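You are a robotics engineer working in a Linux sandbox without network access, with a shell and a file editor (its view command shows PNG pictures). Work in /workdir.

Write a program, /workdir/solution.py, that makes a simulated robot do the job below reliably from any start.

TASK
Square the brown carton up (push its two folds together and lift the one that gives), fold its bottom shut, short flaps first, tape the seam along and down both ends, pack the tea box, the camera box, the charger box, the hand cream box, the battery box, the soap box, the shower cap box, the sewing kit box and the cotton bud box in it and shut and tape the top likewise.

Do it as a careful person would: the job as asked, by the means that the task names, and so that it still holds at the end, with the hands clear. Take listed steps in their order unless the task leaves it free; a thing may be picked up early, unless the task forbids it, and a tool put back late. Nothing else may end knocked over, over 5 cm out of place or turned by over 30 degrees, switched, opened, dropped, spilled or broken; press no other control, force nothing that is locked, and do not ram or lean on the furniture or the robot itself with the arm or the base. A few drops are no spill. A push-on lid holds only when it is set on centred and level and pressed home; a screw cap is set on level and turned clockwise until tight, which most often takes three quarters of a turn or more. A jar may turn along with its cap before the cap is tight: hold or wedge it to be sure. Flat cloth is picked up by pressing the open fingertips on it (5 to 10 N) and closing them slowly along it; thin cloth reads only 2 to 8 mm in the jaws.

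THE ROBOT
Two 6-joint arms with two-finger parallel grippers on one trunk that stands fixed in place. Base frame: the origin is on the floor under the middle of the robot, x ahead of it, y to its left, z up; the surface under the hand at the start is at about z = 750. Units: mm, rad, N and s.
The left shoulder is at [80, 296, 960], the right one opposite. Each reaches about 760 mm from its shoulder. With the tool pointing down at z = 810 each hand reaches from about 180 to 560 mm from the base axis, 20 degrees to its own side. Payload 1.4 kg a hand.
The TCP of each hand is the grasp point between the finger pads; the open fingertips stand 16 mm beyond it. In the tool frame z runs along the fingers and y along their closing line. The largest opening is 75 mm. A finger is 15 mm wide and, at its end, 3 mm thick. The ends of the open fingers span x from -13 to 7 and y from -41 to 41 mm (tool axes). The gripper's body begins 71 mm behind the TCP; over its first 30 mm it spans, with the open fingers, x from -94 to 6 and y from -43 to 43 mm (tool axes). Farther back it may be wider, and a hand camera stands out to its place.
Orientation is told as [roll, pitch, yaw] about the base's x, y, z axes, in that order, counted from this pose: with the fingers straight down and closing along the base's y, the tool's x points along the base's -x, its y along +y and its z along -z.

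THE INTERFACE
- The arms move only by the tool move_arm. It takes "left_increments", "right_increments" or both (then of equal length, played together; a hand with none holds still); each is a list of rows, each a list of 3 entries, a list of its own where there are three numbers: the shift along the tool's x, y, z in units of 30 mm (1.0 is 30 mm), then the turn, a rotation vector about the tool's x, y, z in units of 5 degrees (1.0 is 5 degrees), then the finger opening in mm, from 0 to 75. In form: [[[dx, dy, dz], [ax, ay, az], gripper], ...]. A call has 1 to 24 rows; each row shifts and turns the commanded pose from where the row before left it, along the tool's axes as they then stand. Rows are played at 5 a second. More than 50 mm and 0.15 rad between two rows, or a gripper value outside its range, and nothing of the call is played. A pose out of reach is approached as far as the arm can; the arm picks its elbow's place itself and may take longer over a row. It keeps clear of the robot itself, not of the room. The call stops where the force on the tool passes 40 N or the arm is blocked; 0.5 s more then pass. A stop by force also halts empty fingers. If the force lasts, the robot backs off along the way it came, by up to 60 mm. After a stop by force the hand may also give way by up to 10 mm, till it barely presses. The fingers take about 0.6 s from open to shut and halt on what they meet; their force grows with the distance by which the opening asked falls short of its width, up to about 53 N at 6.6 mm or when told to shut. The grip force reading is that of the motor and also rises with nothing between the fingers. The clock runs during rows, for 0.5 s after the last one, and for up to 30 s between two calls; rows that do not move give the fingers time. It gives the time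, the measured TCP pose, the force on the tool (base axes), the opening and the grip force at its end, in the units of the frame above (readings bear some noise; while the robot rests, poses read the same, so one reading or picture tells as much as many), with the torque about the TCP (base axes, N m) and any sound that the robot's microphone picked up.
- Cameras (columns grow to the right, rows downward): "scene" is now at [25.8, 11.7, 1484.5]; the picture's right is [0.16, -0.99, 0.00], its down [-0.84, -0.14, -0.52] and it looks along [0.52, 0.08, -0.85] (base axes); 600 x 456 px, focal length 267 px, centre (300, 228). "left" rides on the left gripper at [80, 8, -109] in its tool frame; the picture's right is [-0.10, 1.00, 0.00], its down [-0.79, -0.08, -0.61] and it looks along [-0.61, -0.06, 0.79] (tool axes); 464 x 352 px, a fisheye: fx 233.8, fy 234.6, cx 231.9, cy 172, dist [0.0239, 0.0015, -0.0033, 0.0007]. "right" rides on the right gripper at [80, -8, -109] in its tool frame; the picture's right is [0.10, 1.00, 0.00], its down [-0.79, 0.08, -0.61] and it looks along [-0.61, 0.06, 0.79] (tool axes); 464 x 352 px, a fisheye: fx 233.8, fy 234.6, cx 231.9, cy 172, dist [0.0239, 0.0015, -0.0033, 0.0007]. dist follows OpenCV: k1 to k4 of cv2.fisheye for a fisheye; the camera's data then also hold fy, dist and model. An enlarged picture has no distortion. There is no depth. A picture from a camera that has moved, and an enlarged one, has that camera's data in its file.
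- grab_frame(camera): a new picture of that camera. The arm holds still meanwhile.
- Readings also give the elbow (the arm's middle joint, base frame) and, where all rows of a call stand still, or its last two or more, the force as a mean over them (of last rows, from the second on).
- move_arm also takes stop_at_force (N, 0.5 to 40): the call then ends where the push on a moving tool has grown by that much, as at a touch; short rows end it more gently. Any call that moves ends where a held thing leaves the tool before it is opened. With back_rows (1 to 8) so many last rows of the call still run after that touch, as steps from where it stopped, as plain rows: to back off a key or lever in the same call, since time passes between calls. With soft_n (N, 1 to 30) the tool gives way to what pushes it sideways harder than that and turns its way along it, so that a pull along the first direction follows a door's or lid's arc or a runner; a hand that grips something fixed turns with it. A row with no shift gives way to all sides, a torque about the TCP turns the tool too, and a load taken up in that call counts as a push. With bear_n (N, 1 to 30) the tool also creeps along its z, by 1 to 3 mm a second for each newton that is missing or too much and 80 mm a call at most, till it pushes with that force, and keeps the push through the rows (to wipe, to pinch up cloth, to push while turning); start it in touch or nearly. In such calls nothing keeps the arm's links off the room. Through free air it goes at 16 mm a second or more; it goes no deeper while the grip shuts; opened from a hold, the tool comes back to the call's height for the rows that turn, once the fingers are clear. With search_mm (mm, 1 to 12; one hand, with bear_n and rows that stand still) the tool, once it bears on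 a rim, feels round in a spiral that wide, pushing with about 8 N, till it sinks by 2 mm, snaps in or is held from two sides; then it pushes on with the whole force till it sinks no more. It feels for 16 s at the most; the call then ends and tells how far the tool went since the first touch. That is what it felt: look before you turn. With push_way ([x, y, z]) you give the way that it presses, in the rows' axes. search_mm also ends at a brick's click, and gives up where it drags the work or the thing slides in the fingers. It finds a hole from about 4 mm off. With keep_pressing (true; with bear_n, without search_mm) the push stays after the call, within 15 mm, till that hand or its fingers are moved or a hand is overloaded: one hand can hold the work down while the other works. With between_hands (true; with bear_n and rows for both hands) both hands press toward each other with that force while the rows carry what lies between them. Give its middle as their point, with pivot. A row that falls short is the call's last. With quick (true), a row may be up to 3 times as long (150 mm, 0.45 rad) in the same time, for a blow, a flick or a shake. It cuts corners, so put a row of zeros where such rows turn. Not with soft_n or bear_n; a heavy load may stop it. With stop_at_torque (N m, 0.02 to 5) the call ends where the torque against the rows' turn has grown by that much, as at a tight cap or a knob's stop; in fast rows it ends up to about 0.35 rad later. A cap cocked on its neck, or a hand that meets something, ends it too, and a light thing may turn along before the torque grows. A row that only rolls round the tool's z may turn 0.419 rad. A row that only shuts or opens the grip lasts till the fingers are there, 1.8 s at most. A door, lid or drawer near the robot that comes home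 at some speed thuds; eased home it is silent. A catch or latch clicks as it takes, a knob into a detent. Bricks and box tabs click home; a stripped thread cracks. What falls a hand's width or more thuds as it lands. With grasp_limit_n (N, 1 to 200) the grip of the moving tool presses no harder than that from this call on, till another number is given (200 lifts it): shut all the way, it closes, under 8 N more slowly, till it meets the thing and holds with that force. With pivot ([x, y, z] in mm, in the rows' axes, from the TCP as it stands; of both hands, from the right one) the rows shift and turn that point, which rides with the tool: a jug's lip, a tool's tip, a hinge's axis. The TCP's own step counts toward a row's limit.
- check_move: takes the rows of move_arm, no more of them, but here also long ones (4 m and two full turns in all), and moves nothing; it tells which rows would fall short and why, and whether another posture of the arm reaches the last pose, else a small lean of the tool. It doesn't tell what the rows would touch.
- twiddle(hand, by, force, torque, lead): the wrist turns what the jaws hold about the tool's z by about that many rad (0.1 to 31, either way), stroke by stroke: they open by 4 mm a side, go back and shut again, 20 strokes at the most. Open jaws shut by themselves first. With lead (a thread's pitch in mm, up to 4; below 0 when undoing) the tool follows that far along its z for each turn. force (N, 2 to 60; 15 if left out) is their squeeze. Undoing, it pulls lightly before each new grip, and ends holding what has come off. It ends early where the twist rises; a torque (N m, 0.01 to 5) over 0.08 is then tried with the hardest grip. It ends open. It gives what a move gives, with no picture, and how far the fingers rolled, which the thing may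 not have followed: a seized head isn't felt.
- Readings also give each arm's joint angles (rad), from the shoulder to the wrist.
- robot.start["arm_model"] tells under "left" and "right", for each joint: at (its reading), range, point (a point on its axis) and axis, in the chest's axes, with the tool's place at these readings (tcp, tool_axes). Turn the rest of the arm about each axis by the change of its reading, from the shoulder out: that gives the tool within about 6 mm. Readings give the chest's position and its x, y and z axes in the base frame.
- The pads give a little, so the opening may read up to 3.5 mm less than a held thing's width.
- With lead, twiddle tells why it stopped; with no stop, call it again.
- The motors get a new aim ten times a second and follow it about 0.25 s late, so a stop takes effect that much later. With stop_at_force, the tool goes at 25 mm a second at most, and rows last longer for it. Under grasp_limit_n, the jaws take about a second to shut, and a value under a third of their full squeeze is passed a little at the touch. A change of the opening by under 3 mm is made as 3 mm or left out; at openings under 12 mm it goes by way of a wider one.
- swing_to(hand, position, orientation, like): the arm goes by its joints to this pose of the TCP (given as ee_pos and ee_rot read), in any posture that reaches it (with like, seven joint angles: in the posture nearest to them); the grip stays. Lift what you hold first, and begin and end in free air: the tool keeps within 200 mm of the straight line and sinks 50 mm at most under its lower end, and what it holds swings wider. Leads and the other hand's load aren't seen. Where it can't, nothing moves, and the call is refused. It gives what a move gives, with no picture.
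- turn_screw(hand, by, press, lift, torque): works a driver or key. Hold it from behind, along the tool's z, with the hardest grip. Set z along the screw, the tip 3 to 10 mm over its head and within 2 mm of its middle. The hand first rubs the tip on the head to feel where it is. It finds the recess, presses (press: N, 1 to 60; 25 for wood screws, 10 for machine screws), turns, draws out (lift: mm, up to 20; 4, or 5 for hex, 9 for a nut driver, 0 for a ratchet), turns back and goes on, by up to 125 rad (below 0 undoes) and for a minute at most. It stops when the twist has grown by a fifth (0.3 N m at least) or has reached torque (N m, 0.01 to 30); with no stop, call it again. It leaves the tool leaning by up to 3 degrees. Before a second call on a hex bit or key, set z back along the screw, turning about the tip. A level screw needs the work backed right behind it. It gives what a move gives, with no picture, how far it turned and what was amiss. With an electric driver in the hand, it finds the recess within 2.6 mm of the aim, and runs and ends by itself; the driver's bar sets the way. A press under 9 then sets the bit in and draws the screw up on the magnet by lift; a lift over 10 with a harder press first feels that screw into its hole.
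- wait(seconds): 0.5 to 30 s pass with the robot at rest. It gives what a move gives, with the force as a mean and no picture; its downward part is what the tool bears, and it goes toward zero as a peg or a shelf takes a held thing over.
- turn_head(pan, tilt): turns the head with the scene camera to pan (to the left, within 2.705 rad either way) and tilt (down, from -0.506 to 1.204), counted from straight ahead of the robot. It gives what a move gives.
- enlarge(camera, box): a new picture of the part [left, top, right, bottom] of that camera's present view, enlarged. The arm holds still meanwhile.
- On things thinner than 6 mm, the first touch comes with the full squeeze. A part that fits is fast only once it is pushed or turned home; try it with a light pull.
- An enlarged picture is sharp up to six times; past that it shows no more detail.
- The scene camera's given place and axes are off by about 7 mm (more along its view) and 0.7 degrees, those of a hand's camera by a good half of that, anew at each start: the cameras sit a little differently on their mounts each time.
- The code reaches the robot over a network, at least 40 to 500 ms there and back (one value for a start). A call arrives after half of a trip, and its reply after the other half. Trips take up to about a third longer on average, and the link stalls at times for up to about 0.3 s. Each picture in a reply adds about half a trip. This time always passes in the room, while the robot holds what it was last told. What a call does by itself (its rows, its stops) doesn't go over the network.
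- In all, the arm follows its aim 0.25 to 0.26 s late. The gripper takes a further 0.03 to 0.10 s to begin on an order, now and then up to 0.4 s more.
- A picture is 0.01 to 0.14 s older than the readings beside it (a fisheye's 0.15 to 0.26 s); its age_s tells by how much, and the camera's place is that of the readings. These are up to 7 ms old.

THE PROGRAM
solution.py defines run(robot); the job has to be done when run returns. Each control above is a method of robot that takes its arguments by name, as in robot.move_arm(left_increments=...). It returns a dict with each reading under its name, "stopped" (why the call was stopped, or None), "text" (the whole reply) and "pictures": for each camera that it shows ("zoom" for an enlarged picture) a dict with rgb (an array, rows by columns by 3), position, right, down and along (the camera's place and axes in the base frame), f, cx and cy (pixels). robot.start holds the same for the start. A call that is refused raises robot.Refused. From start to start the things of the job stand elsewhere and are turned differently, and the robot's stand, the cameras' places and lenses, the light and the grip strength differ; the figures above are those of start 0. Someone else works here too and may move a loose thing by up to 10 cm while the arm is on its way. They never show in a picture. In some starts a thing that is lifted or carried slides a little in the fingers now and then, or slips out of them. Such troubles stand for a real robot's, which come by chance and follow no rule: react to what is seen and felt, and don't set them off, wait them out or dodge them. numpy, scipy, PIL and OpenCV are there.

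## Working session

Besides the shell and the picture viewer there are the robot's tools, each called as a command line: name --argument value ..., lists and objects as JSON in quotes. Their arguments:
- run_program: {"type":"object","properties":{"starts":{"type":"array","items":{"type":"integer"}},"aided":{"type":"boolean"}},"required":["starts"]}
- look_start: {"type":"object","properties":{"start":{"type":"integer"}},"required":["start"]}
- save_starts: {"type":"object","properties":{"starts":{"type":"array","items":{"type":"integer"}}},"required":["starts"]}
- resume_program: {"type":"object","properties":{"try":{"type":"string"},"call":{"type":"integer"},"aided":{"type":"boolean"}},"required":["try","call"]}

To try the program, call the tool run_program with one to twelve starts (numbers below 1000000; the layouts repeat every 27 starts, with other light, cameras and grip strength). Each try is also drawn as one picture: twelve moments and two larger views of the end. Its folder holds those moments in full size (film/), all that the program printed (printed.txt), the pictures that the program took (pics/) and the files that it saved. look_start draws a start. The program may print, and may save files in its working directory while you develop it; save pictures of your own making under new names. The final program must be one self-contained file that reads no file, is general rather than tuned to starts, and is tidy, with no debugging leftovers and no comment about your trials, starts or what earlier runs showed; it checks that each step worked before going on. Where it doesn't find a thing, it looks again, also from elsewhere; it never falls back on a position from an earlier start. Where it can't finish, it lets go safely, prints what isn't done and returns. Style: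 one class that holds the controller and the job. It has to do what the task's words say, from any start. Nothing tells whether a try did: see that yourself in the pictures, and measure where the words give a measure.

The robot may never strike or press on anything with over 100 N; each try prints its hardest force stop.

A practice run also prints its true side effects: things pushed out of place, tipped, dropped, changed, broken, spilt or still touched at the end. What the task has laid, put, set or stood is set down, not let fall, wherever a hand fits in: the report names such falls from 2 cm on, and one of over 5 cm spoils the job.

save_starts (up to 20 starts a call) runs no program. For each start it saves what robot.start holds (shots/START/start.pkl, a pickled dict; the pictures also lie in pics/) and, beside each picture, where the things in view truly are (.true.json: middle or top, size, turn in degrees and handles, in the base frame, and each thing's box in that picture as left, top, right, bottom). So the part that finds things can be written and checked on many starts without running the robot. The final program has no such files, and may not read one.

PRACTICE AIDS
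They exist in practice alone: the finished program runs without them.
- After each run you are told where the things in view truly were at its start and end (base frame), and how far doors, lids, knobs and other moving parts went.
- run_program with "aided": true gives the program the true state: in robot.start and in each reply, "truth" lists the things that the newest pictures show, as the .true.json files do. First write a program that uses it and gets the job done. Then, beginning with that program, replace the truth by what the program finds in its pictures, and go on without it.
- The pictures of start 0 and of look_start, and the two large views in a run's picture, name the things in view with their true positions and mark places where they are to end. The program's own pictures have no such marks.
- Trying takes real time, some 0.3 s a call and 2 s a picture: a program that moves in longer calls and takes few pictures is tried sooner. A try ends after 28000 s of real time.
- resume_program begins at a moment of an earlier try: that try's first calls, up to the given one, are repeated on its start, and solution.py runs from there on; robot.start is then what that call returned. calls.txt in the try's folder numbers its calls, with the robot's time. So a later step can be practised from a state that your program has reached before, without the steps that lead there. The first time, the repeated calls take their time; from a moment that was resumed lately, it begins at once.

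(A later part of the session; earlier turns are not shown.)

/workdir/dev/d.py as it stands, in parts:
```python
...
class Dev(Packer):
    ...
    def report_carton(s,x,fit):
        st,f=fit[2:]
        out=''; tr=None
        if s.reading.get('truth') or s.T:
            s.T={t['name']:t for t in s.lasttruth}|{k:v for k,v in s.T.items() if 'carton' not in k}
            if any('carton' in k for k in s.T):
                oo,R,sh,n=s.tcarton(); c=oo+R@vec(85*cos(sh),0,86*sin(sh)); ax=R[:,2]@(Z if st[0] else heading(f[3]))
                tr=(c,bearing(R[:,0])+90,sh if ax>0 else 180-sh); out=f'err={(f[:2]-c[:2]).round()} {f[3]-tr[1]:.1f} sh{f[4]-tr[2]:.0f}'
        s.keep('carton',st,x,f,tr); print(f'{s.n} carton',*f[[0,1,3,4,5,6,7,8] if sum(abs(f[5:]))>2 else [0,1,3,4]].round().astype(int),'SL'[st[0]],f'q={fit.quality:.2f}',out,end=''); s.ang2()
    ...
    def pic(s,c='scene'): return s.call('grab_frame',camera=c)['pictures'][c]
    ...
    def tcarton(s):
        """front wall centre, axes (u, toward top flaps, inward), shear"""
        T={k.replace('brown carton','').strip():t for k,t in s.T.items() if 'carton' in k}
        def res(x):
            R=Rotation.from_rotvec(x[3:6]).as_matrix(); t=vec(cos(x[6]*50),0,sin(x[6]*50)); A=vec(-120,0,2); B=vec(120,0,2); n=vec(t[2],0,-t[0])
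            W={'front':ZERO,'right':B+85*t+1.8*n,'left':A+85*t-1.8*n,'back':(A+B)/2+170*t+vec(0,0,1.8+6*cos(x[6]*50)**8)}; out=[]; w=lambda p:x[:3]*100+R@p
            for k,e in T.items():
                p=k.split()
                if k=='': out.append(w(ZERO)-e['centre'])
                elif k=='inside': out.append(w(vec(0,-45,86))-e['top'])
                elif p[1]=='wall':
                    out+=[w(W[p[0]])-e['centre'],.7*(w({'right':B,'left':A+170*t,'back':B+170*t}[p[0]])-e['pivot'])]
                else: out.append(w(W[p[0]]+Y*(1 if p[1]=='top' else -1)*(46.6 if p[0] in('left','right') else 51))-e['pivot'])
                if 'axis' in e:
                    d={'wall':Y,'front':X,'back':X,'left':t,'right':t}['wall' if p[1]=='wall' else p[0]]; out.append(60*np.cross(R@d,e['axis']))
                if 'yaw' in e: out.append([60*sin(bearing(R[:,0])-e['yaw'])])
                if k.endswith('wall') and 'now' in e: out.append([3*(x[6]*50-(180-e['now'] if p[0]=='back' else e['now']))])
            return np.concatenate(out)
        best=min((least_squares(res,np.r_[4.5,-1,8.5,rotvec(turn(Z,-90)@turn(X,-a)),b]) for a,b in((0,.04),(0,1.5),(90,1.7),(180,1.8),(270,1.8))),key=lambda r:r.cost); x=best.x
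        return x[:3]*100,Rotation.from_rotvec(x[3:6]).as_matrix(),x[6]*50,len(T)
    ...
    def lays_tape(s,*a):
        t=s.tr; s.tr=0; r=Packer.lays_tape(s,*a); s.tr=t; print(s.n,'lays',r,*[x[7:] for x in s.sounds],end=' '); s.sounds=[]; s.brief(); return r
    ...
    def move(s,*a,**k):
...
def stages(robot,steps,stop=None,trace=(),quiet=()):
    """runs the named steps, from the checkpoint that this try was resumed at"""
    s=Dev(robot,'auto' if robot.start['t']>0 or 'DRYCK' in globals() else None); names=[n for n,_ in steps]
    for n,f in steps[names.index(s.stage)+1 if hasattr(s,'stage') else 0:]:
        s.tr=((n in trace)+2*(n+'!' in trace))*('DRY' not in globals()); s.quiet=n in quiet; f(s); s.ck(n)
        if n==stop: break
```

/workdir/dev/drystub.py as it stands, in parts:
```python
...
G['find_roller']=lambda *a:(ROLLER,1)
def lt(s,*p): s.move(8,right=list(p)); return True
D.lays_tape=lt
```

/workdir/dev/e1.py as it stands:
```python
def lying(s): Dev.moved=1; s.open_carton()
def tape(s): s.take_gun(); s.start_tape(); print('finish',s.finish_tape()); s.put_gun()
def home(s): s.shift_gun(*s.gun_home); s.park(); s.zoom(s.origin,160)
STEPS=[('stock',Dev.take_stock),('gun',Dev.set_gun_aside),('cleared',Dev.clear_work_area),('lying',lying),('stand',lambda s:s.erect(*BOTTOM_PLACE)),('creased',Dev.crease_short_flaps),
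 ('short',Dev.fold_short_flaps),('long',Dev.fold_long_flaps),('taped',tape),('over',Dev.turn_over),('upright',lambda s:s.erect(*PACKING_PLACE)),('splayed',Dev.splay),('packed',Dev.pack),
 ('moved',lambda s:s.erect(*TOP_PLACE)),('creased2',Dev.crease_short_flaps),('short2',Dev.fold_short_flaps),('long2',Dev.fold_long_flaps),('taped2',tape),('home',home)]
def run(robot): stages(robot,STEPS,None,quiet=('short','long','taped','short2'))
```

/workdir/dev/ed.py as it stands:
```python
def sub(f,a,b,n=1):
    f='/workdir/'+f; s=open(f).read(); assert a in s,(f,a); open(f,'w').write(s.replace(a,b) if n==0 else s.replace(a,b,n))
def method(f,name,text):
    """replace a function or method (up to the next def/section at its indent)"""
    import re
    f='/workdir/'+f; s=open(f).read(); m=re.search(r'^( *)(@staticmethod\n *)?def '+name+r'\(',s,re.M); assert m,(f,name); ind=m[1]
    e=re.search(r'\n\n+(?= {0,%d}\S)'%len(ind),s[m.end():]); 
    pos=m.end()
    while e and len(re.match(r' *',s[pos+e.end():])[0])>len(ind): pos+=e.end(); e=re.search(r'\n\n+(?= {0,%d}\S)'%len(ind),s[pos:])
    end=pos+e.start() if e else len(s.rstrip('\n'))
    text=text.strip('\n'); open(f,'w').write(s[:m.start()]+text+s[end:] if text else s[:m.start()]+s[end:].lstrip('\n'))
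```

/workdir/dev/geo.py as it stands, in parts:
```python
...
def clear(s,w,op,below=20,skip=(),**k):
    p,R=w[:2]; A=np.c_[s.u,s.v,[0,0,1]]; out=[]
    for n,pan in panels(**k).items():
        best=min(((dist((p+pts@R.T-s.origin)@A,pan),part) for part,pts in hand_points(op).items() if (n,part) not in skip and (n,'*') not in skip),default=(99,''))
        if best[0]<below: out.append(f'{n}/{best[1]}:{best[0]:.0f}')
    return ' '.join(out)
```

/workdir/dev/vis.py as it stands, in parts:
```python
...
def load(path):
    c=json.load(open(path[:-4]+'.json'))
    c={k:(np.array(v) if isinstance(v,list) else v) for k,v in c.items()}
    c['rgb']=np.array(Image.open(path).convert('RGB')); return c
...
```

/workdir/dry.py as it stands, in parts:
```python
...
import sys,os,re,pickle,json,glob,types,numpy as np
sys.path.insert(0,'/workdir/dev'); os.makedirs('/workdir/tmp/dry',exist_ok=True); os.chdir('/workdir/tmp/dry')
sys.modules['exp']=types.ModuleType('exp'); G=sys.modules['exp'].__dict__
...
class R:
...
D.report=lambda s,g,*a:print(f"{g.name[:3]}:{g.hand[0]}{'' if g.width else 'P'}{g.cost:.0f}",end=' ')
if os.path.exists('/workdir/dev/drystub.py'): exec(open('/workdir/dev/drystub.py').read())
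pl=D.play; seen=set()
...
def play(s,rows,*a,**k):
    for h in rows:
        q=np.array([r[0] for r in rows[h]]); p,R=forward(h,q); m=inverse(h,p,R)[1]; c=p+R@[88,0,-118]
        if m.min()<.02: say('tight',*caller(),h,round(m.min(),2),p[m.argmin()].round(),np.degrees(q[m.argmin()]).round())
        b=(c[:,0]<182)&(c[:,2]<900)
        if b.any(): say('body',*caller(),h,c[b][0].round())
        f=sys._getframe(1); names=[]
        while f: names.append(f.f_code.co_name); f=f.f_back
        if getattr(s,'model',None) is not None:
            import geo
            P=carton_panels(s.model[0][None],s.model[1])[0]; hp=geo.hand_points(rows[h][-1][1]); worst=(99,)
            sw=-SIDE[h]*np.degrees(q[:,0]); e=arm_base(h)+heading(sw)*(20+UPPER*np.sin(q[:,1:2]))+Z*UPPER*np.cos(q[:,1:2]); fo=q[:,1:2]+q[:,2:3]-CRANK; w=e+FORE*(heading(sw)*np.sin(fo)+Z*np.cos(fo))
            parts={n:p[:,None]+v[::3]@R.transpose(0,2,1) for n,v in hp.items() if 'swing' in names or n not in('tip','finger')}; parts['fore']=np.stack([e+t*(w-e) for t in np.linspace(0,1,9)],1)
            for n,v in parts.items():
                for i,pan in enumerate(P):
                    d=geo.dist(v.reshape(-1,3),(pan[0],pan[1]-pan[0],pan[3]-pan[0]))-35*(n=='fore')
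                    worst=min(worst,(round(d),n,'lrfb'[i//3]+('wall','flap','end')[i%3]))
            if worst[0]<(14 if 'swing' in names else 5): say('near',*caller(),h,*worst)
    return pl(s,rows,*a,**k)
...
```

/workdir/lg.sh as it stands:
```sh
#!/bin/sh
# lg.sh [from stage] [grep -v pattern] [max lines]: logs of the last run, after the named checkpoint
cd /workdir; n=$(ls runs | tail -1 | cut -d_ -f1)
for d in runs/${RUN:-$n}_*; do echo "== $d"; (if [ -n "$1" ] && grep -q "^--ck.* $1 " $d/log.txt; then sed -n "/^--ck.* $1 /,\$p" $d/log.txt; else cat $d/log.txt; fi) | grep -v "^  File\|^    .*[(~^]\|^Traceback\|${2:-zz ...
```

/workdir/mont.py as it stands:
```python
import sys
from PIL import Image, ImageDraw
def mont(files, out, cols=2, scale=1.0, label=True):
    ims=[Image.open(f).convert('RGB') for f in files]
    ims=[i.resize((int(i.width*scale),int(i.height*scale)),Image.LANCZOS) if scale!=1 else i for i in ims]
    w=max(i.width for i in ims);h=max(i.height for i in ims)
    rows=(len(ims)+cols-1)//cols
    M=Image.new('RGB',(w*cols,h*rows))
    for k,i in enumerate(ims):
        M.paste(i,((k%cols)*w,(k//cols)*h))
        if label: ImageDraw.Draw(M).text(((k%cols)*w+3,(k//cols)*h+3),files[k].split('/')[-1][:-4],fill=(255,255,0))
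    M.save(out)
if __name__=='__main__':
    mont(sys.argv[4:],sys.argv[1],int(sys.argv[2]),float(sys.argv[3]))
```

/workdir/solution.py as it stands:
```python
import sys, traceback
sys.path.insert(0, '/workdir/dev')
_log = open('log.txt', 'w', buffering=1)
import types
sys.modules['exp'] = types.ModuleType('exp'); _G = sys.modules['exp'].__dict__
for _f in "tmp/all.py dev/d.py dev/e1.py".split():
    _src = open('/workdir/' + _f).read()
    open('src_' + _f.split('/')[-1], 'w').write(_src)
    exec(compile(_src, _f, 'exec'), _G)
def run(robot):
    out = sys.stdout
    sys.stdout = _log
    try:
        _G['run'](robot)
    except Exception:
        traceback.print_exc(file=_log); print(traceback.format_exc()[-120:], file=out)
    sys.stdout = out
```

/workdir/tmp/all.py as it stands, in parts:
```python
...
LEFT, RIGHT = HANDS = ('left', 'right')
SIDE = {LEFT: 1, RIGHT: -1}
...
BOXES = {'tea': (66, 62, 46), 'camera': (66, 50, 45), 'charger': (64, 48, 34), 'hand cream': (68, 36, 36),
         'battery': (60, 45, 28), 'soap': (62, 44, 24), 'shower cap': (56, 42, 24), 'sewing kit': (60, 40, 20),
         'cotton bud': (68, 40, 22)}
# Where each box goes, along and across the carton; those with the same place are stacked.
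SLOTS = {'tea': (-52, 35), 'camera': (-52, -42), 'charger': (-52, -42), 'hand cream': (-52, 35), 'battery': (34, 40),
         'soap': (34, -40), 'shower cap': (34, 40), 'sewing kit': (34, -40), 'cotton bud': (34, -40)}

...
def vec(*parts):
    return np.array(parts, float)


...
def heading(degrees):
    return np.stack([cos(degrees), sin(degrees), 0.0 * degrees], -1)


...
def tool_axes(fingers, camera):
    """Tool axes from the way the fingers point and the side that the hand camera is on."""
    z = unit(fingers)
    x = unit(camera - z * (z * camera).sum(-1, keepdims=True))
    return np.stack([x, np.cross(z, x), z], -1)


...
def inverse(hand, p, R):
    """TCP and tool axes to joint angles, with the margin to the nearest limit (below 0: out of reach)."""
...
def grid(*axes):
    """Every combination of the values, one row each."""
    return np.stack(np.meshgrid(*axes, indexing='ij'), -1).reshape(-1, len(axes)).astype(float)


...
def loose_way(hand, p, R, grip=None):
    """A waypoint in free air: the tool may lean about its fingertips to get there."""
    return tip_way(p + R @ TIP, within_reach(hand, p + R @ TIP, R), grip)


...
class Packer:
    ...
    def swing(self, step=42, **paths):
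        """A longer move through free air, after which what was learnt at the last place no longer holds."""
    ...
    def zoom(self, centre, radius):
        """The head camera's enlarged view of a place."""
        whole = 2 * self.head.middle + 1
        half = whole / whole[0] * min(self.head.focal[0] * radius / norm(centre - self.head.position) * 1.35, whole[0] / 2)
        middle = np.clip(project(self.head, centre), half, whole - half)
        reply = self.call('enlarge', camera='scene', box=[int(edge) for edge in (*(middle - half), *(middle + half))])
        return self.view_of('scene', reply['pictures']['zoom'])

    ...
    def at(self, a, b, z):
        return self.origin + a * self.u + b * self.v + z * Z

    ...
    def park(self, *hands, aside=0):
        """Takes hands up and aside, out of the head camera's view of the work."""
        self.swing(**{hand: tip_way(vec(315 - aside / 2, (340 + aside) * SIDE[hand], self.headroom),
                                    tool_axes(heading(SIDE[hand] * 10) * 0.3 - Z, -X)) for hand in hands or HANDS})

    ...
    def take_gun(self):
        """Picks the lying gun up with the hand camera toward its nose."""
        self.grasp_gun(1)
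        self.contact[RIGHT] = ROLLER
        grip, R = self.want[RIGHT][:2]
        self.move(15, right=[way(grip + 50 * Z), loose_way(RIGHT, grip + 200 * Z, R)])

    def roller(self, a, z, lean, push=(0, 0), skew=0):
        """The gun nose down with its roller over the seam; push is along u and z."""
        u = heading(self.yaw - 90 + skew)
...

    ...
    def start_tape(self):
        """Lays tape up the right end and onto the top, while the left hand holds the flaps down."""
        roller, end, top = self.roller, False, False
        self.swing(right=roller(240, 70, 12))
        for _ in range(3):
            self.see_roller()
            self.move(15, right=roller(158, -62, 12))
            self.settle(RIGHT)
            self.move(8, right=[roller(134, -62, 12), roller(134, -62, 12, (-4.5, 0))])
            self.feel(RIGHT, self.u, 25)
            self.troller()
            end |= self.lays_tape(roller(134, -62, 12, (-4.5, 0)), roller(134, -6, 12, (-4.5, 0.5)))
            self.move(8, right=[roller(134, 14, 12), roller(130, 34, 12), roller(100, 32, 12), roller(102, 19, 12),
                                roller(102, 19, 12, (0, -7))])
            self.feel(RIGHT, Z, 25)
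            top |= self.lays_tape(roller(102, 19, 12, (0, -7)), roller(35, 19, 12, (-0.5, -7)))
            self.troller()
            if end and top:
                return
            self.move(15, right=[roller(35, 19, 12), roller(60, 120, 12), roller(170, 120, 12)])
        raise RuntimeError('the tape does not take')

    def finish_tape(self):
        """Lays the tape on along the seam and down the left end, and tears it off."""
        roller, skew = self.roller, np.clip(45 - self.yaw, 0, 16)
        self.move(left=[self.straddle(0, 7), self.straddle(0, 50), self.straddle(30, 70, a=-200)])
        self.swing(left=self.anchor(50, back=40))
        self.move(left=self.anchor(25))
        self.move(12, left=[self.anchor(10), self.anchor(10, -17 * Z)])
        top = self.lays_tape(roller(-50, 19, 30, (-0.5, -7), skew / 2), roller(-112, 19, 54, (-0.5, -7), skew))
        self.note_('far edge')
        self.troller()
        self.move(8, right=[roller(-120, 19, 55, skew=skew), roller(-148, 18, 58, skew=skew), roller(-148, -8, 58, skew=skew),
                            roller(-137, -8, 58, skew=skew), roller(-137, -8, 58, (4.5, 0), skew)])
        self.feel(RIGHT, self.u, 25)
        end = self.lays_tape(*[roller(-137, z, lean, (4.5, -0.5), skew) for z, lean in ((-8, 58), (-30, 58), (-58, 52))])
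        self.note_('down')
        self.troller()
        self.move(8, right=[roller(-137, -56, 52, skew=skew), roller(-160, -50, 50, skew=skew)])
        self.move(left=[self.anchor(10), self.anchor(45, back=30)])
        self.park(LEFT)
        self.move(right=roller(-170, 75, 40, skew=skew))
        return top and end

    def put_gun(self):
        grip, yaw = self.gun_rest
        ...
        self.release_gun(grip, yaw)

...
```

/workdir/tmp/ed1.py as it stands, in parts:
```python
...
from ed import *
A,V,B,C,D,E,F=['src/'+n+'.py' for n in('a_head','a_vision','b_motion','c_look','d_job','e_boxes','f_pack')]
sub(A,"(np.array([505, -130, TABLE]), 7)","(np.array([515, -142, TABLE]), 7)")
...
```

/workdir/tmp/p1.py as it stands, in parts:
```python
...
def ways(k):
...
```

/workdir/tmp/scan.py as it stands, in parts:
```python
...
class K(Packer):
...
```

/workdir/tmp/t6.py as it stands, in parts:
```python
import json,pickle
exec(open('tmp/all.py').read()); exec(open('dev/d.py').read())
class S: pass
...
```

```bash
cd /workdir; for s in 0 5 6 9 10 11 13; do echo "== $s"; grep "  in:" runs/114_start$s/log.txt | python3 -c "
import sys
first={};last={}
for l in sys.stdin:
    for p in l.strip().split(' | ')[1:]:
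        n=p[:4]; first.setdefault(n,p[5:]); last[n]=p[5:]
print(' | '.join(n+' '+v for n,v in first.items()))"; grep "^l tip" runs/114_start$s/log.txt | sed 's/.*err=\(\[[^]]*\]\).*/\1/; s/\.//g' | tr -s ' '| paste -sd' '; sed -n '/^--ck.* splayed /,/^--ck.* packed/p' runs/114_start$s/log.txt | grep " carton " | awk '{printf "%s,%s,%s ", $3,$4,$5}'; echo; grep "TEXT\|STOP" runs/114_start$s/log.txt | cut -c1-120; done
```

```text
== 0
tea  -59,33,22 y0 t90 | came -54,-35,23 y1 t0 | char -54,-36,61 y0 t0 | hand -54,35,63 y0 t0 | batt 26,39,13 y0 t6 | soap 29,-32,11 y0 t6 | show 27,39,39 y0 t5 | sewi 26,-35,33 y1 t5 | cott 23,-36,53 y0 t5
[-1 1 1] [ 2 -1 4] [-1 -1 0] [1 1 2] [-0 -1 2] [1 2 3] [2 0 2] [1 0 2] [-2 -2 -1]
416,-19,3 414,-20,3 416,-19,3 414,-20,3 414,-20,3 416,-19,3 414,-20,3 414,-20,3 416,-19,3 415,-20,3 415,-20,3 
== 5
tea  -60,28,23 y-1 t90 | came -53,-39,22 y1 t0 | char -53,-38,62 y0 t0 | hand -57,31,63 y-1 t0 | batt 25,34,12 y0 t6 | soap 27,-37,12 y0 t6 | show 24,31,39 y0 t5 | sewi 28,-36,34 y0 t5 | cott 32,-36,55 y-1 t5
[-1 2 2] [ 0 -1 3] [0 1 1] [-2 2 2] [-2 -2 3] [-2 2 3] [0 0 3] [1 3 2] [1 2 2]
411,-21,1 411,-20,0 410,-22,1 410,-22,1 410,-22,1 410,-22,1 409,-22,1 410,-22,1 411,-22,1 410,-22,1 409,-22,1 
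== 6
tea  -59,43,23 y-2 t90 | came -54,-28,23 y1 t0 | char -50,-25,62 y2 t0 | hand -55,38,64 y-1 t0 | batt 27,47,13 y1 t6 | soap 25,-27,11 y0 t5 | show 30,45,40 y0 t5 | sewi 31,-28,34 y0 t5 | cott 20,-32,54 y0 t5
[-2 2 1] [-0 1 1] [ 0 2 -1] [-2 0 1] [-2 -1 1] [-3 1 6] [-1 -1 1] [1 2 1] [-4 -2 1]
400,-22,0 400,-22,0 399,-22,0 400,-22,0 400,-22,0 400,-22,0 400,-22,0 400,-22,0 400,-23,0 400,-23,0 400,-23,0 
STOP 200 stopped in row 5 (right hand): the force on the tool passed its limit at 40 N (the readings are from after the
== 9
tea  -59,35,23 y-1 t90 | came -52,-31,23 y0 t0 | char -53,-34,62 y0 t0 | hand -56,39,65 y-1 t0 | batt 25,43,14 y0 t5 | soap 29,-28,12 y0 t6 | show 29,42,40 y1 t5 | sewi 22,-29,33 y0 t6 | cott 20,-31,54 y0 t6
[-1 1 2] [2 0 6] [ 1 -1 2] [-0 1 2] [0 1 2] [-1 3 3] [2 2 2] [-2 1 2] [-3 -2 1]
411,-24,2 411,-24,2 411,-24,2 411,-24,2 411,-24,2 411,-24,2 411,-24,2 411,-24,2 411,-24,2 411,-24,2 411,-24,2 
== 10
tea  -53,27,24 y0 t90 | came -53,-33,23 y-1 t0 | char -55,-37,62 y1 t0 | hand -57,30,65 y0 t0 | batt 27,35,14 y0 t6 | soap 30,-36,12 y0 t6 | show 29,38,40 y0 t6 | sewi 29,-31,34 y0 t6 | cott 24,-37,54 y0 t6
[-0 0 5] [-0 4 24] [-2 -1 1] [-2 2 2] [ 1 -0 4] [0 1 4] [1 0 2] [2 4 3] [-1 -2 1]
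404,-27,1 404,-28,1 406,-27,0 405,-28,1 405,-28,1 405,-28,1 405,-27,1 404,-28,1 404,-28,1 404,-28,1 405,-28,1 
== 11
tea  -65,41,23 y0 t90 | came -57,-30,23 y0 t0 | char -63,-38,62 y1 t0 | hand -56,49,64 y-2 t0 | batt 25,49,13 y0 t4 | soap 32,-34,11 y0 t5 | show 32,50,39 y-1 t4 | sewi 29,-35,33 y0 t5 | cott 27,-42,54 y0 t5
[-3 -5 2] [ 2 -2 5] [-8 -7 5] [1 0 5] [1 0 7] [-0 -0 0] [1 1 0] [4 1 6] [-3 -4 1]
410,-21,3 410,-21,3 416,-32,5 417,-32,5 417,-31,5 417,-31,5 417,-32,5 417,-31,5 417,-31,5 416,-32,5 417,-32,5 
== 13
tea  -63,37,23 y-1 t90 | came -55,-30,23 y0 t0 | char -55,-31,62 y1 t0 | hand -59,38,64 y-1 t0 | batt 24,47,14 y1 t6 | soap 26,-29,12 y0 t6 | show 18,47,39 y0 t6 | sewi 22,-25,33 y0 t6 | cott 21,-30,54 y-2 t6
[-2 1 5] [ 2 -2 7] [ 0 -1 1] [-0 -1 2] [0 2 4] [-1 -0 7] [-0 0 10] [2 3 3] [-0 -2 1]
400,-25,0 399,-25,0 399,-25,0 400,-25,0 400,-25,0 399,-25,0 400,-25,0 399,-25,0 400,-25,0 400,-25,0 399,-25,0 
TEXT 755 left hand out of reach, approached as far as the arm can: row 1 (row 1: the arm can't take that pose from this 
```

```bash
cd /workdir; cat > tmp/ed2.py <<'E'
import sys; sys.path.insert(0,'dev')
from ed import *
A,V,B,C,D,E,F=['src/'+n+'.py' for n in('a_head','a_vision','b_motion','c_look','d_job','e_boxes','f_pack')]
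sub(A,'''{'tea': (-52, 35), 'camera': (-52, -42), 'charger': (-52, -42), 'hand cream': (-52, 35), 'battery': (34, 40),
         'soap': (34, -40), 'shower cap': (34, 40), 'sewing kit': (34, -40), 'cotton bud': (34, -40)}''',
'''{'tea': (-52, 34), 'camera': (38, 38), 'charger': (38, -42), 'hand cream': (-52, -46), 'battery': (-52, 34),
         'soap': (-52, -46), 'shower cap': (38, 38), 'sewing kit': (38, -42), 'cotton bud': (38, -42)}''')
method(D,'lays_tape','''
    def roll(self, *path):
        """Rolls the gun along a path. Gives what was heard: a rip is tape running off, a snap is tape parting."""
        self.sounds = []
        self.move(8, fragile=True, right=list(path))
        return re.findall('rip|snap', ' '.join(self.sounds)) or ['nothing']
''')
sub(D,"end |= self.lays_tape(roller(134, -62, 12, (-4.5, 0)), roller(134, -6, 12, (-4.5, 0.5)))","end |= self.roll(roller(134, -62, 12, (-4.5, 0)), roller(134, -6, 12, (-4.5, 0.5)))[-1] == 'rip'")
sub(D,"-62, 12","-46, 12",0)
sub(D,"top |= self.lays_tape(roller(102, 19, 12, (0, -7)), roller(35, 19, 12, (-0.5, -7)))","top |= self.roll(roller(102, 19, 12, (0, -7)), roller(35, 19, 12, (-0.5, -7)))[-1] == 'rip'")
sub(D,"self.lays_tape(","self.roll(",0)
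sub(D,"(-30, 58), (-58, 52))","(-30, 58), (-50, 54))")
sub(D,"roller(-137, -56, 52, skew=skew), roller(-160, -50, 50, skew=skew)","roller(-137, -48, 54, skew=skew), roller(-160, -42, 52, skew=skew)")
sub(D,"return top and end","return set(top) == {'rip'} and end[0] == 'rip'")
sub('dev/d.py',"lays_tape","roll",0)
sub('dev/drystub.py',"return True\nD.lays_tape","return ['rip']\nD.roll")
sub('dev/e1.py',"s.park(); s.zoom(s.origin,160)","""s.park(); s.zoom(s.origin,160); ends(s)
def ends(s):
    for h in HANDS:
        p=s.at(-250*SIDE[h],-20,70); R=tool_axes(s.u*SIDE[h]*.2-Z,-s.u*SIDE[h])
        s.swing(**{h:loose_way(h,p,R,75)}); s.pic(h); s.park(h)""")
E
python3 tmp/ed2.py; python3 dry.py 3 | tail -5; cat > tmp/p4.py <<'E'
exec(open("tmp/p1.py").read().split("\nif __name")[0])
k=K(vec(410,-22,848.6),2)
for n,W in ways(k).items():
    print(n,'%.2f'%inverse(LEFT,*W[-1][:2])[1],'|'.join(geo.clear(k,w,BOXES[n][1]+8*(i==4),12,l=-35,r=-35,depth=91) for i,w in enumerate(W)))
E
python3 tmp/p4.py
```

```text
finish True
tea:l1 cam:l0 cha:l3 han:l1 han:l0   lean way_in 1752 left [ -6. -18.   0.]
bat:l0 soa:l8 sho:l0 sew:l6 cot:l3 cot:l6 finish True
  lean ends 7 right [ 6. 12. 12.]
dry ok
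tea 0.73 ||||lflap/cam:6
camera 0.54 ||||rflap/body:10 rwall/finger:11
charger 0.26 |||fflap/finger:11|rflap/body:7 rwall/body:7 fflap/finger:4 fwall/finger:4
hand cream 0.34 ||||lflap/cam:2 fflap/finger:6 fwall/finger:6
battery 0.64 ||||
soap 0.27 |||fflap/finger:7|fflap/finger:-0 fwall/finger:4
shower cap 0.46 ||||
sewing kit 0.24 ||||fflap/finger:5 fwall/finger:8
cotton bud 0.19 ||||fflap/finger:5 fwall/finger:11
```

resume_program --try "runs/114_start9" --call 560 --aided true

```text
start 9: the program ran to its end; ended at 1080 s after 66 calls; force stops 0; side effects: none; picture: runs/115_start9/film.png
truly, at the start (base frame, mm): brown carton middle [420.0, -10.0, 752.0], turned -90.0 degrees; tea box middle [588.0, 198.0, 773.0], turned -50.0 degrees; brown carton inside top [375.0, -10.0, 838.0], turned -90.0 degrees; camera box middle [323.0, 307.0, 772.0], turned -158.0 degrees; charger box middle [486.0, 357.0, 767.0], turned -8.0 degrees; hand cream box middle [483.0, 153.0, 768.0], turned -87.0 degrees; battery box middle [618.0, 22.0, 764.0], turned -7.0 degrees; soap box middle [413.0, 247.0, 762.0], turned -106.0 degrees; shower cap box middle [615.0, 120.0, 762.0], turned 176.0 degrees; sewing kit box middle [577.0, 310.0, 760.0], turned -114.0 degrees; cotton bud box middle [613.0, -201.0, 761.0], turned -121.0 degrees; brown carton front bottom flap middle [326.0, -10.0, 752.0], turned to 0.0 degrees (shut 90.0, open 0.0); brown carton back bottom flap middle [326.0, -180.0, 762.0], turned to 0.0 degrees (shut 90.0, open 0.0); brown carton left bottom flap middle [330.0, 25.0, 759.0], turned to 0.0 degrees (shut 90.0, open 0.0); brown carton back wall middle [420.0, -180.0, 762.0], turned to 178.0 degrees (shut 90.0, open 0.0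); brown carton left wall middle [420.0, 25.0, 759.0], turned to 2.0 degrees (shut 90.0, open 0.0)
truly, at the end (base frame, mm): brown carton middle [593.0, 134.0, 802.0], turned -25.0 degrees; blue tape gun middle [450.0, -416.0, 779.0], turned 2.0 degrees; brown carton left wall middle [447.0, 106.0, 802.0], turned to 89.1 degrees (shut 90.0, open 0.0); brown carton left top flap middle [486.0, 89.0, 849.0], turned to 90.0 degrees (shut 90.0, open 0.0); brown carton front top flap middle [574.0, 95.0, 853.0], turned to 90.3 degrees (shut 90.0, open 0.0); brown carton back top flap middle [540.0, 15.0, 853.0], turned to 89.8 degrees (shut 90.0, open 0.0); brown carton back wall middle [522.0, -24.0, 802.0], turned to 90.9 degrees (shut 90.0, open 0.0)
truly, parts that move: brown carton front bottom flap turns from 90 (shut) to 0 (open) degrees: 0 at the start, -1.5 to 90 on the way, 90 at the end; brown carton back bottom flap turns from 90 (shut) to 0 (open) degrees: 0 at the start, -1.5 to 90.3 on the way, 90.1 at the end; brown carton left bottom flap turns from 90 (shut) to 0 (open) degrees: 0 at the start, -2.4 to 90 on the way, 89.8 at the end; brown carton back wall turns from 90 (shut) to 0 (open) degrees: 178 at the start, 59.2 to 178 on the way, 90.9 at the end; brown carton left wall turns from 90 (shut) to 0 (open) degrees: 2 at the start, 2 to 120.8 on the way, 89.1 at the end; brown carton back top flap turns from 90 (shut) to 0 (open) degrees: 0 at the start, 0 to 89.8 on the way, 89.8 at the end; brown carton left top flap turns from 90 (shut) to 0 (open) degrees: 0 at the start, -39.2 to 90 on the way, 90 at the end; brown carton front top flap turns from 90 (shut) to 0 (open) degrees: 0 at the start, -1.6 to 90.3 on the way, 90.3 at the end
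```

```bash
cd /workdir; ./lg.sh; ls runs/115_start9/pics | tr '\n' ' '
```

```text
== runs/115_start9
564 gun [ 408. -597.] 31 m=0.59 None
573 roller [ 0.1  2.  14.2] m=0.98 seen [162.3  13.2  33. ]
  roller true [163.   21.   32.5] read [164.3  -1.   34.5]
  roller true [135.1   8.  -47.3] read [134.   -1.4 -47.6]
578 lays ['snap', 'rip'] snap, rip l tip=[-75.  -8.  10.] err=[ 0. -8.  3.] op=53.0 r tip=[135.  -0.  -6.] err=[ 1. -0.  0.] op=21.8 
580 lays ['rip', 'rip'] rip, rip l tip=[-75.  -8.  10.] err=[ 0. -8.  3.] op=53.0 r tip=[41. -2. 20.] err=[ 6. -2.  1.] op=21.8 
  roller true [41.3  5.6 18.9] read [41.  -2.1 20.1]
587 lays ['rip', 'rip', 'rip', 'rip', 'rip'] rip, rip, rip rip, rip l tip=[-79.  64.   8.] err=[ 1.  0. -2.] op=0.0 r tip=[-109.   -2.   17.] err=[ 3.
  587 far edge mid=468,-155,802 y32 phi270 r0 sh89 fb90 ft90 lb90 lt90
  roller true [-101.2    4.2   18. ] read [-108.9   -2.3   17.1]
591 lays ['rip', 'snap', 'rip'] rip, snap, rip l tip=[-79.  64.   8.] err=[ 1.  0. -2.] op=0.0 r tip=[-137.   -2.  -52.] err=[ 0. -2. -2.] op=21.8 
  591 down mid=468,-155,802 y32 phi270 r0 sh89 fb90 ft90 lb90 lt90
  roller true [-142.7    6.8  -56.2] read [-136.9   -2.4  -51.9]
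finish True
--ck 604 taped2 t 1042.3
608 gun [ 403. -599.] 31 m=0.83 err=[-17. -16.] 1 tilt=0
617 gun [ 389. -447.] 2 m=0.83 err=[-17. -11.] 0 tilt=0
--ck 626 home t 1080.4
617_zoom.json 617_zoom.png 621_right.json 621_right.png 631_zoom.json 631_zoom.png 632_scene.json 632_scene.png 635_scene.json 635_scene.png 639_scene.json 639_scene.png 646_zoom.json 646_zoom.png 647_scene.json 647_scene.png 650_zoom.json 650_zoom.png 651_scene.json 651_scene.png 666_right.json 666_right.png 675_right.json 675_right.png 678_zoom.json 678_zoom.png 681_left.json 681_left.png 684_right.json 684_right.png 
```

View /workdir/runs/115_start9/film.png

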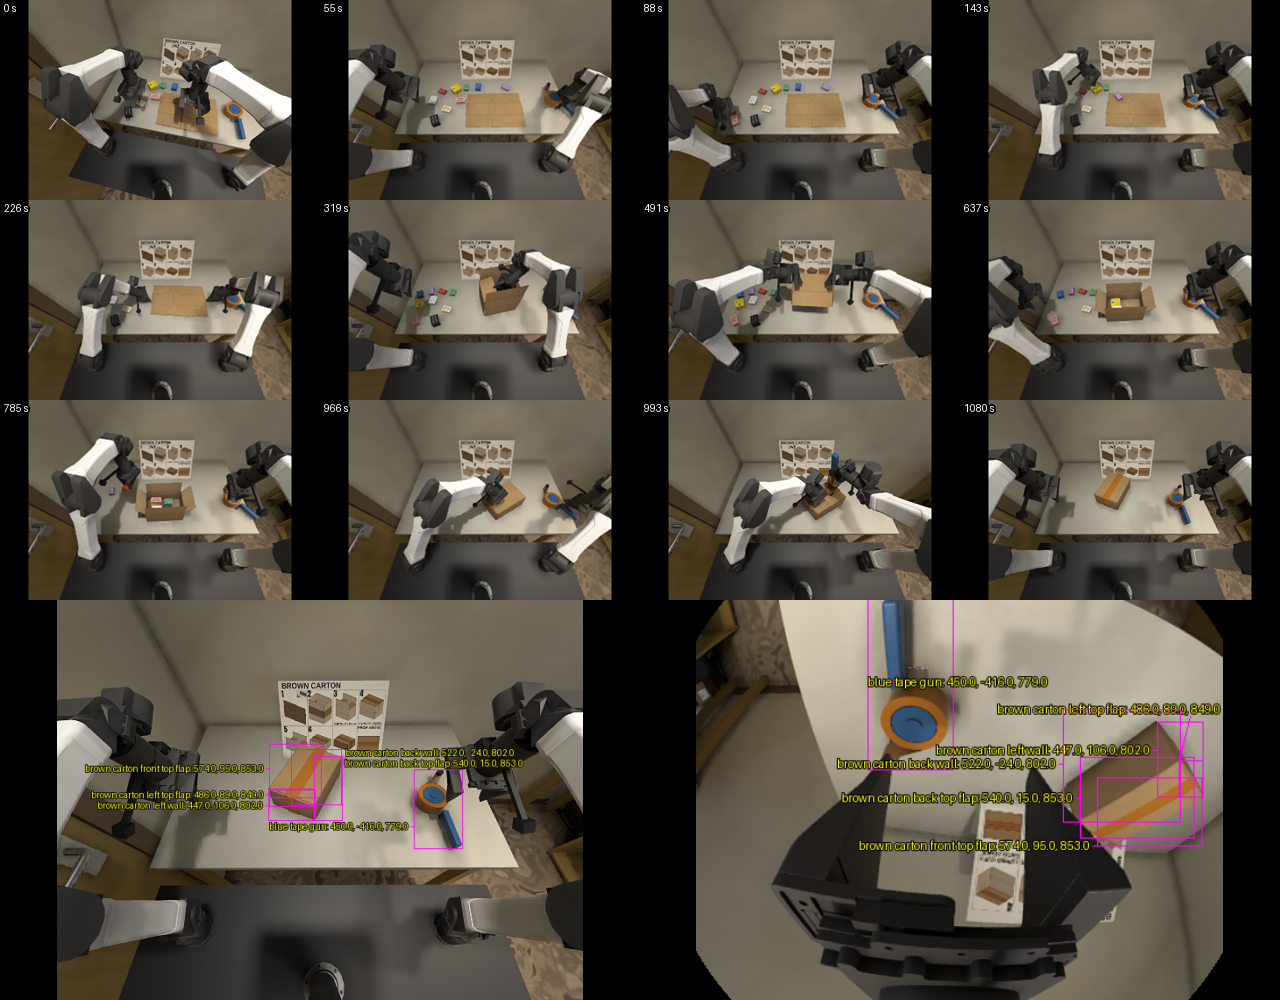

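```bash
cd /workdir; P=runs/115_start9/pics; python3 mont.py tmp/a.png 3 0.9 $P/650_zoom.png $P/666_right.png $P/675_right.png $P/678_zoom.png $P/681_left.png $P/684_right.png; ls runs/115_start9/film
```

```text
00_0s.png
01_55s.png
02_88s.png
03_143s.png
04_226s.png
05_319s.png
06_491s.png
07_637s.png
08_785s.png
09_966s.png
10_993s.png
11_1080s.png
```

View /workdir/tmp/a.png

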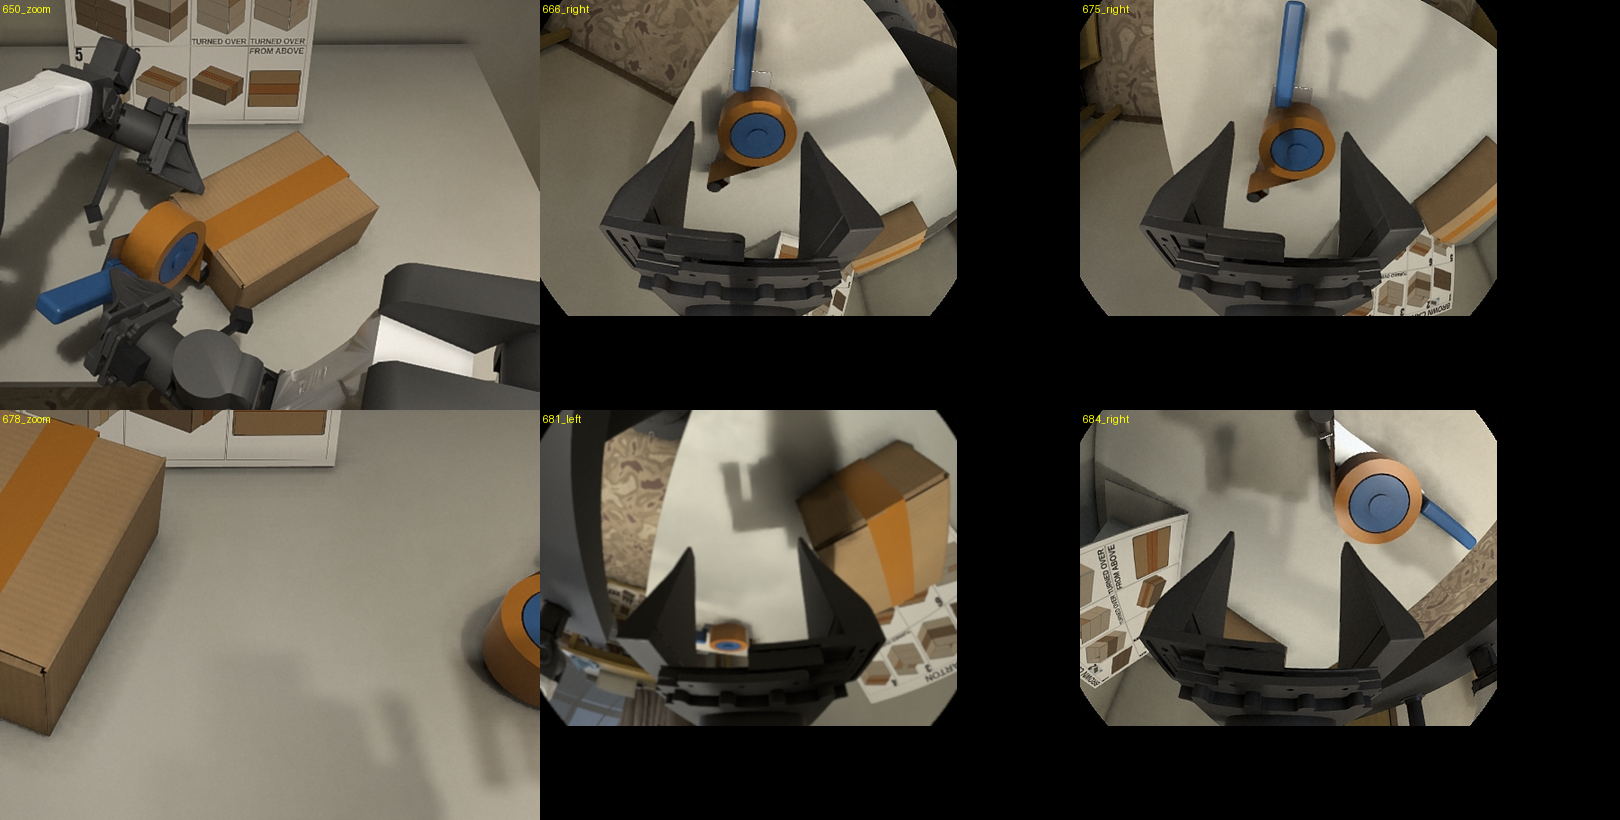

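```bash
cd /workdir; cp dev/e1.py dev/e1_full.py; cat >> dev/e1.py <<'E'
def tape2(s): s.quiet=1; s.take_gun(); s.start_tape(); s.tr=2; print('finish',s.finish_tape()); s.put_gun()
STEPS[-2]=('taped2',tape2)
def run(robot): stages(robot,STEPS,'taped2')
E
```

```text
(no output)
```

resume_program --try "runs/114_start9" --call 560 --aided true

```text
start 9: the program ran to its end; ended at 996 s after 20 calls; force stops 0; side effects: post gun is still touched; picture: runs/116_start9/film.png
truly, at the start (base frame, mm): brown carton middle [420.0, -10.0, 752.0], turned -90.0 degrees; tea box middle [588.0, 198.0, 773.0], turned -50.0 degrees; brown carton inside top [375.0, -10.0, 838.0], turned -90.0 degrees; camera box middle [323.0, 307.0, 772.0], turned -158.0 degrees; charger box middle [486.0, 357.0, 767.0], turned -8.0 degrees; hand cream box middle [483.0, 153.0, 768.0], turned -87.0 degrees; battery box middle [618.0, 22.0, 764.0], turned -7.0 degrees; soap box middle [413.0, 247.0, 762.0], turned -106.0 degrees; shower cap box middle [615.0, 120.0, 762.0], turned 176.0 degrees; sewing kit box middle [577.0, 310.0, 760.0], turned -114.0 degrees; cotton bud box middle [613.0, -201.0, 761.0], turned -121.0 degrees; brown carton front bottom flap middle [326.0, -10.0, 752.0], turned to 0.0 degrees (shut 90.0, open 0.0); brown carton back bottom flap middle [326.0, -180.0, 762.0], turned to 0.0 degrees (shut 90.0, open 0.0); brown carton left bottom flap middle [330.0, 25.0, 759.0], turned to 0.0 degrees (shut 90.0, open 0.0); brown carton back wall middle [420.0, -180.0, 762.0], turned to 178.0 degrees (shut 90.0, open 0.0); brown carton left wall middle [420.0, 25.0, 759.0], turned to 2.0 degrees (shut 90.0, open 0.0)
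truly, at the end (base frame, mm): brown carton middle [541.0, -109.0, 802.0], turned -58.0 degrees; blue tape gun middle [506.0, -204.0, 1016.0], turned -68.0 degrees; brown carton left top flap middle [427.0, -89.0, 849.0], turned to 90.0 degrees (shut 90.0, open 0.0); brown carton left wall middle [404.0, -53.0, 802.0], turned to 89.1 degrees (shut 90.0, open 0.0); brown carton front top flap middle [505.0, -132.0, 853.0], turned to 90.3 degrees (shut 90.0, open 0.0); brown carton back top flap middle [432.0, -180.0, 853.0], turned to 89.8 degrees (shut 90.0, open 0.0); brown carton right top flap middle [509.0, -223.0, 849.0], turned to 90.0 degrees (shut 90.0, open 0.0); brown carton back wall middle [395.0, -203.0, 802.0], turned to 90.9 degrees (shut 90.0, open 0.0); carton leaflet middle [809.0, -45.0, 883.0], turned -90.0 degrees
truly, parts that move: brown carton front bottom flap turns from 90 (shut) to 0 (open) degrees: 0 at the start, 0 to 0 on the way, 0 at the end; brown carton back bottom flap turns from 90 (shut) to 0 (open) degrees: 0 at the start, 0 to 0 on the way, 0 at the end; brown carton left bottom flap turns from 90 (shut) to 0 (open) degrees: 0 at the start, 0 to 0 on the way, 0 at the end; brown carton back wall turns from 90 (shut) to 0 (open) degrees: 178 at the start, 90.9 to 178 on the way, 90.9 at the end; brown carton left wall turns from 90 (shut) to 0 (open) degrees: 2 at the start, 2 to 89.1 on the way, 89.1 at the end; brown carton left top flap turns from 90 (shut) to 0 (open) degrees: 90 at the start, 90 to 90 on the way, 90 at the end; brown carton back top flap turns from 90 (shut) to 0 (open) degrees: 89.7 at the start, 89.7 to 89.9 on the way, 89.8 at the end; brown carton front top flap turns from 90 (shut) to 0 (open) degrees: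 90.3 at the start, 90.3 to 90.3 on the way, 90.3 at the end
s, **self.kwargs)
           ~~~~~~^^^^^^^^^^^^^^^^^^^^^^^^^^^^^^
  File "dev/d.py", line 93, in res
KeyError: 'carton'
```

```bash
cd /workdir; ./lg.sh "" "roller" 44 | cut -c1-100
```

```text
== runs/116_start9
564 gun [ 408. -597.] 31 m=0.59 err=[-14. -12.] 1 tilt=0
576 lays ['snap', 'rip'] snap, rip l tip=[-75.  -8.  10.] err=[ 0. -8.  3.] op=53.0 r tip=[135.   0.
578 lays ['rip', 'rip'] rip, rip l tip=[-75.  -8.  10.] err=[ 0. -8.  3.] op=53.0 r tip=[42. -0. 20.
579 finish_ta L -199,31,70 e1,1,0 F0,0,0 o53
        fun_wrapped,
    ...<6 lines>...
        workers=workers
    )
KeyError: 'carton'
```

```bash
cd /workdir; sed -i "s/for k,t in s.T.items() if 'carton' in k}/for k,t in s.T.items() if 'brown carton' in k}/; s/if any('carton' in k for k in s.T)/if any('brown carton' in k for k in s.T)/" dev/d.py
python3 - <<'E'
import sys; sys.path.insert(0,'/workdir/dev')
from ed import *
sub('dry.py',"parts['fore']=","""parts['wrist']=np.stack([w+t*(p-R@vec(44,0,166)-w) for t in(0,.5,1)],1)
            if s.load[h][0] and 'swing' in names: parts['gun']=p[:,None]+(np.r_[grid(range(-108,20,16),(-12,12),(-16,16)),grid((140,187,200),(10,33,45),(-25,25)),np.concatenate([vec(82,-25,z)+55*heading(np.arange(0,360,30)) for z in(-25,28)])]*np.r_[[np.sign(s.load[h][1][0])]*2,1])@R.transpose(0,2,1)
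            parts['fore']=""")
sub('dry.py',"35*(n=='fore')","35*(n in('fore','wrist'))")
E
cp dev/e1.py dev/e1_t.py; cp dev/e1_full.py dev/e1.py; python3 dry.py 9 | tail -9
```

```text
  near swivel 1275 right -1 body fflap
  near fold_long_flaps 1312 left 0 body fflap
  near fold_long_flaps 1314 right -2 body fflap
finish True
  lean drag 1044 left [  0. -30.   0.]
tea:l6 cam:l0 cha:l0 han:l4   lean way_in 1752 left [ -6. -18.  -0.]
bat:l0 soa:l1 soa:l2 sho:l8 sew:l5 cot:l12 finish True
  lean ends 7 right [ 6. 12. 12.]
dry ok
```

```bash
cd /workdir; cp dev/e1_t.py dev/e1.py
```

```text
(no output)
```

resume_program --try "runs/114_start9" --call 560 --aided true

```text
start 9: the program ran to its end; ended at 1047 s after 54 calls; force stops 0; side effects: none; picture: runs/117_start9/film.png
truly, at the start (base frame, mm): brown carton middle [420.0, -10.0, 752.0], turned -90.0 degrees; tea box middle [588.0, 198.0, 773.0], turned -50.0 degrees; brown carton inside top [375.0, -10.0, 838.0], turned -90.0 degrees; camera box middle [323.0, 307.0, 772.0], turned -158.0 degrees; charger box middle [486.0, 357.0, 767.0], turned -8.0 degrees; hand cream box middle [483.0, 153.0, 768.0], turned -87.0 degrees; battery box middle [618.0, 22.0, 764.0], turned -7.0 degrees; soap box middle [413.0, 247.0, 762.0], turned -106.0 degrees; shower cap box middle [615.0, 120.0, 762.0], turned 176.0 degrees; sewing kit box middle [577.0, 310.0, 760.0], turned -114.0 degrees; cotton bud box middle [613.0, -201.0, 761.0], turned -121.0 degrees; brown carton front bottom flap middle [326.0, -10.0, 752.0], turned to 0.0 degrees (shut 90.0, open 0.0); brown carton back bottom flap middle [326.0, -180.0, 762.0], turned to 0.0 degrees (shut 90.0, open 0.0); brown carton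 left bottom flap middle [330.0, 25.0, 759.0], turned to 0.0 degrees (shut 90.0, open 0.0); brown carton back wall middle [420.0, -180.0, 762.0], turned to 178.0 degrees (shut 90.0, open 0.0); brown carton left wall middle [420.0, 25.0, 759.0], turned to 2.0 degrees (shut 90.0, open 0.0)
truly, at the end (base frame, mm): brown carton middle [591.0, 141.0, 802.0], turned -23.0 degrees; brown carton inside top [558.0, 60.0, 758.0], turned -23.0 degrees; blue tape gun middle [453.0, -544.0, 779.0], turned 30.0 degrees; brown carton left top flap middle [487.0, 91.0, 849.0], turned to 90.0 degrees (shut 90.0, open 0.0); brown carton left wall middle [446.0, 106.0, 802.0], turned to 89.1 degrees (shut 90.0, open 0.0); brown carton front top flap middle [575.0, 101.0, 853.0], turned to 90.3 degrees (shut 90.0, open 0.0); brown carton back top flap middle [544.0, 19.0, 853.0], turned to 89.7 degrees (shut 90.0, open 0.0)
truly, parts that move: brown carton front bottom flap turns from 90 (shut) to 0 (open) degrees: 0 at the start, 0 to 0 on the way, 0 at the end; brown carton back bottom flap turns from 90 (shut) to 0 (open) degrees: 0 at the start, 0 to 0 on the way, 0 at the end; brown carton left bottom flap turns from 90 (shut) to 0 (open) degrees: 0 at the start, 0 to 0 on the way, 0 at the end; brown carton back wall turns from 90 (shut) to 0 (open) degrees: 178 at the start, 90.9 to 178 on the way, 90.9 at the end; brown carton left wall turns from 90 (shut) to 0 (open) degrees: 2 at the start, 2 to 89.1 on the way, 89.1 at the end; brown carton left top flap turns from 90 (shut) to 0 (open) degrees: 90 at the start, 90 to 90 on the way, 90 at the end; brown carton back top flap turns from 90 (shut) to 0 (open) degrees: 89.7 at the start, 89.7 to 89.8 on the way, 89.7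 at the end; brown carton front top flap turns from 90 (shut) to 0 (open) degrees: 90.3 at the start, 90.3 to 90.3 on the way, 90.3 at the end
```

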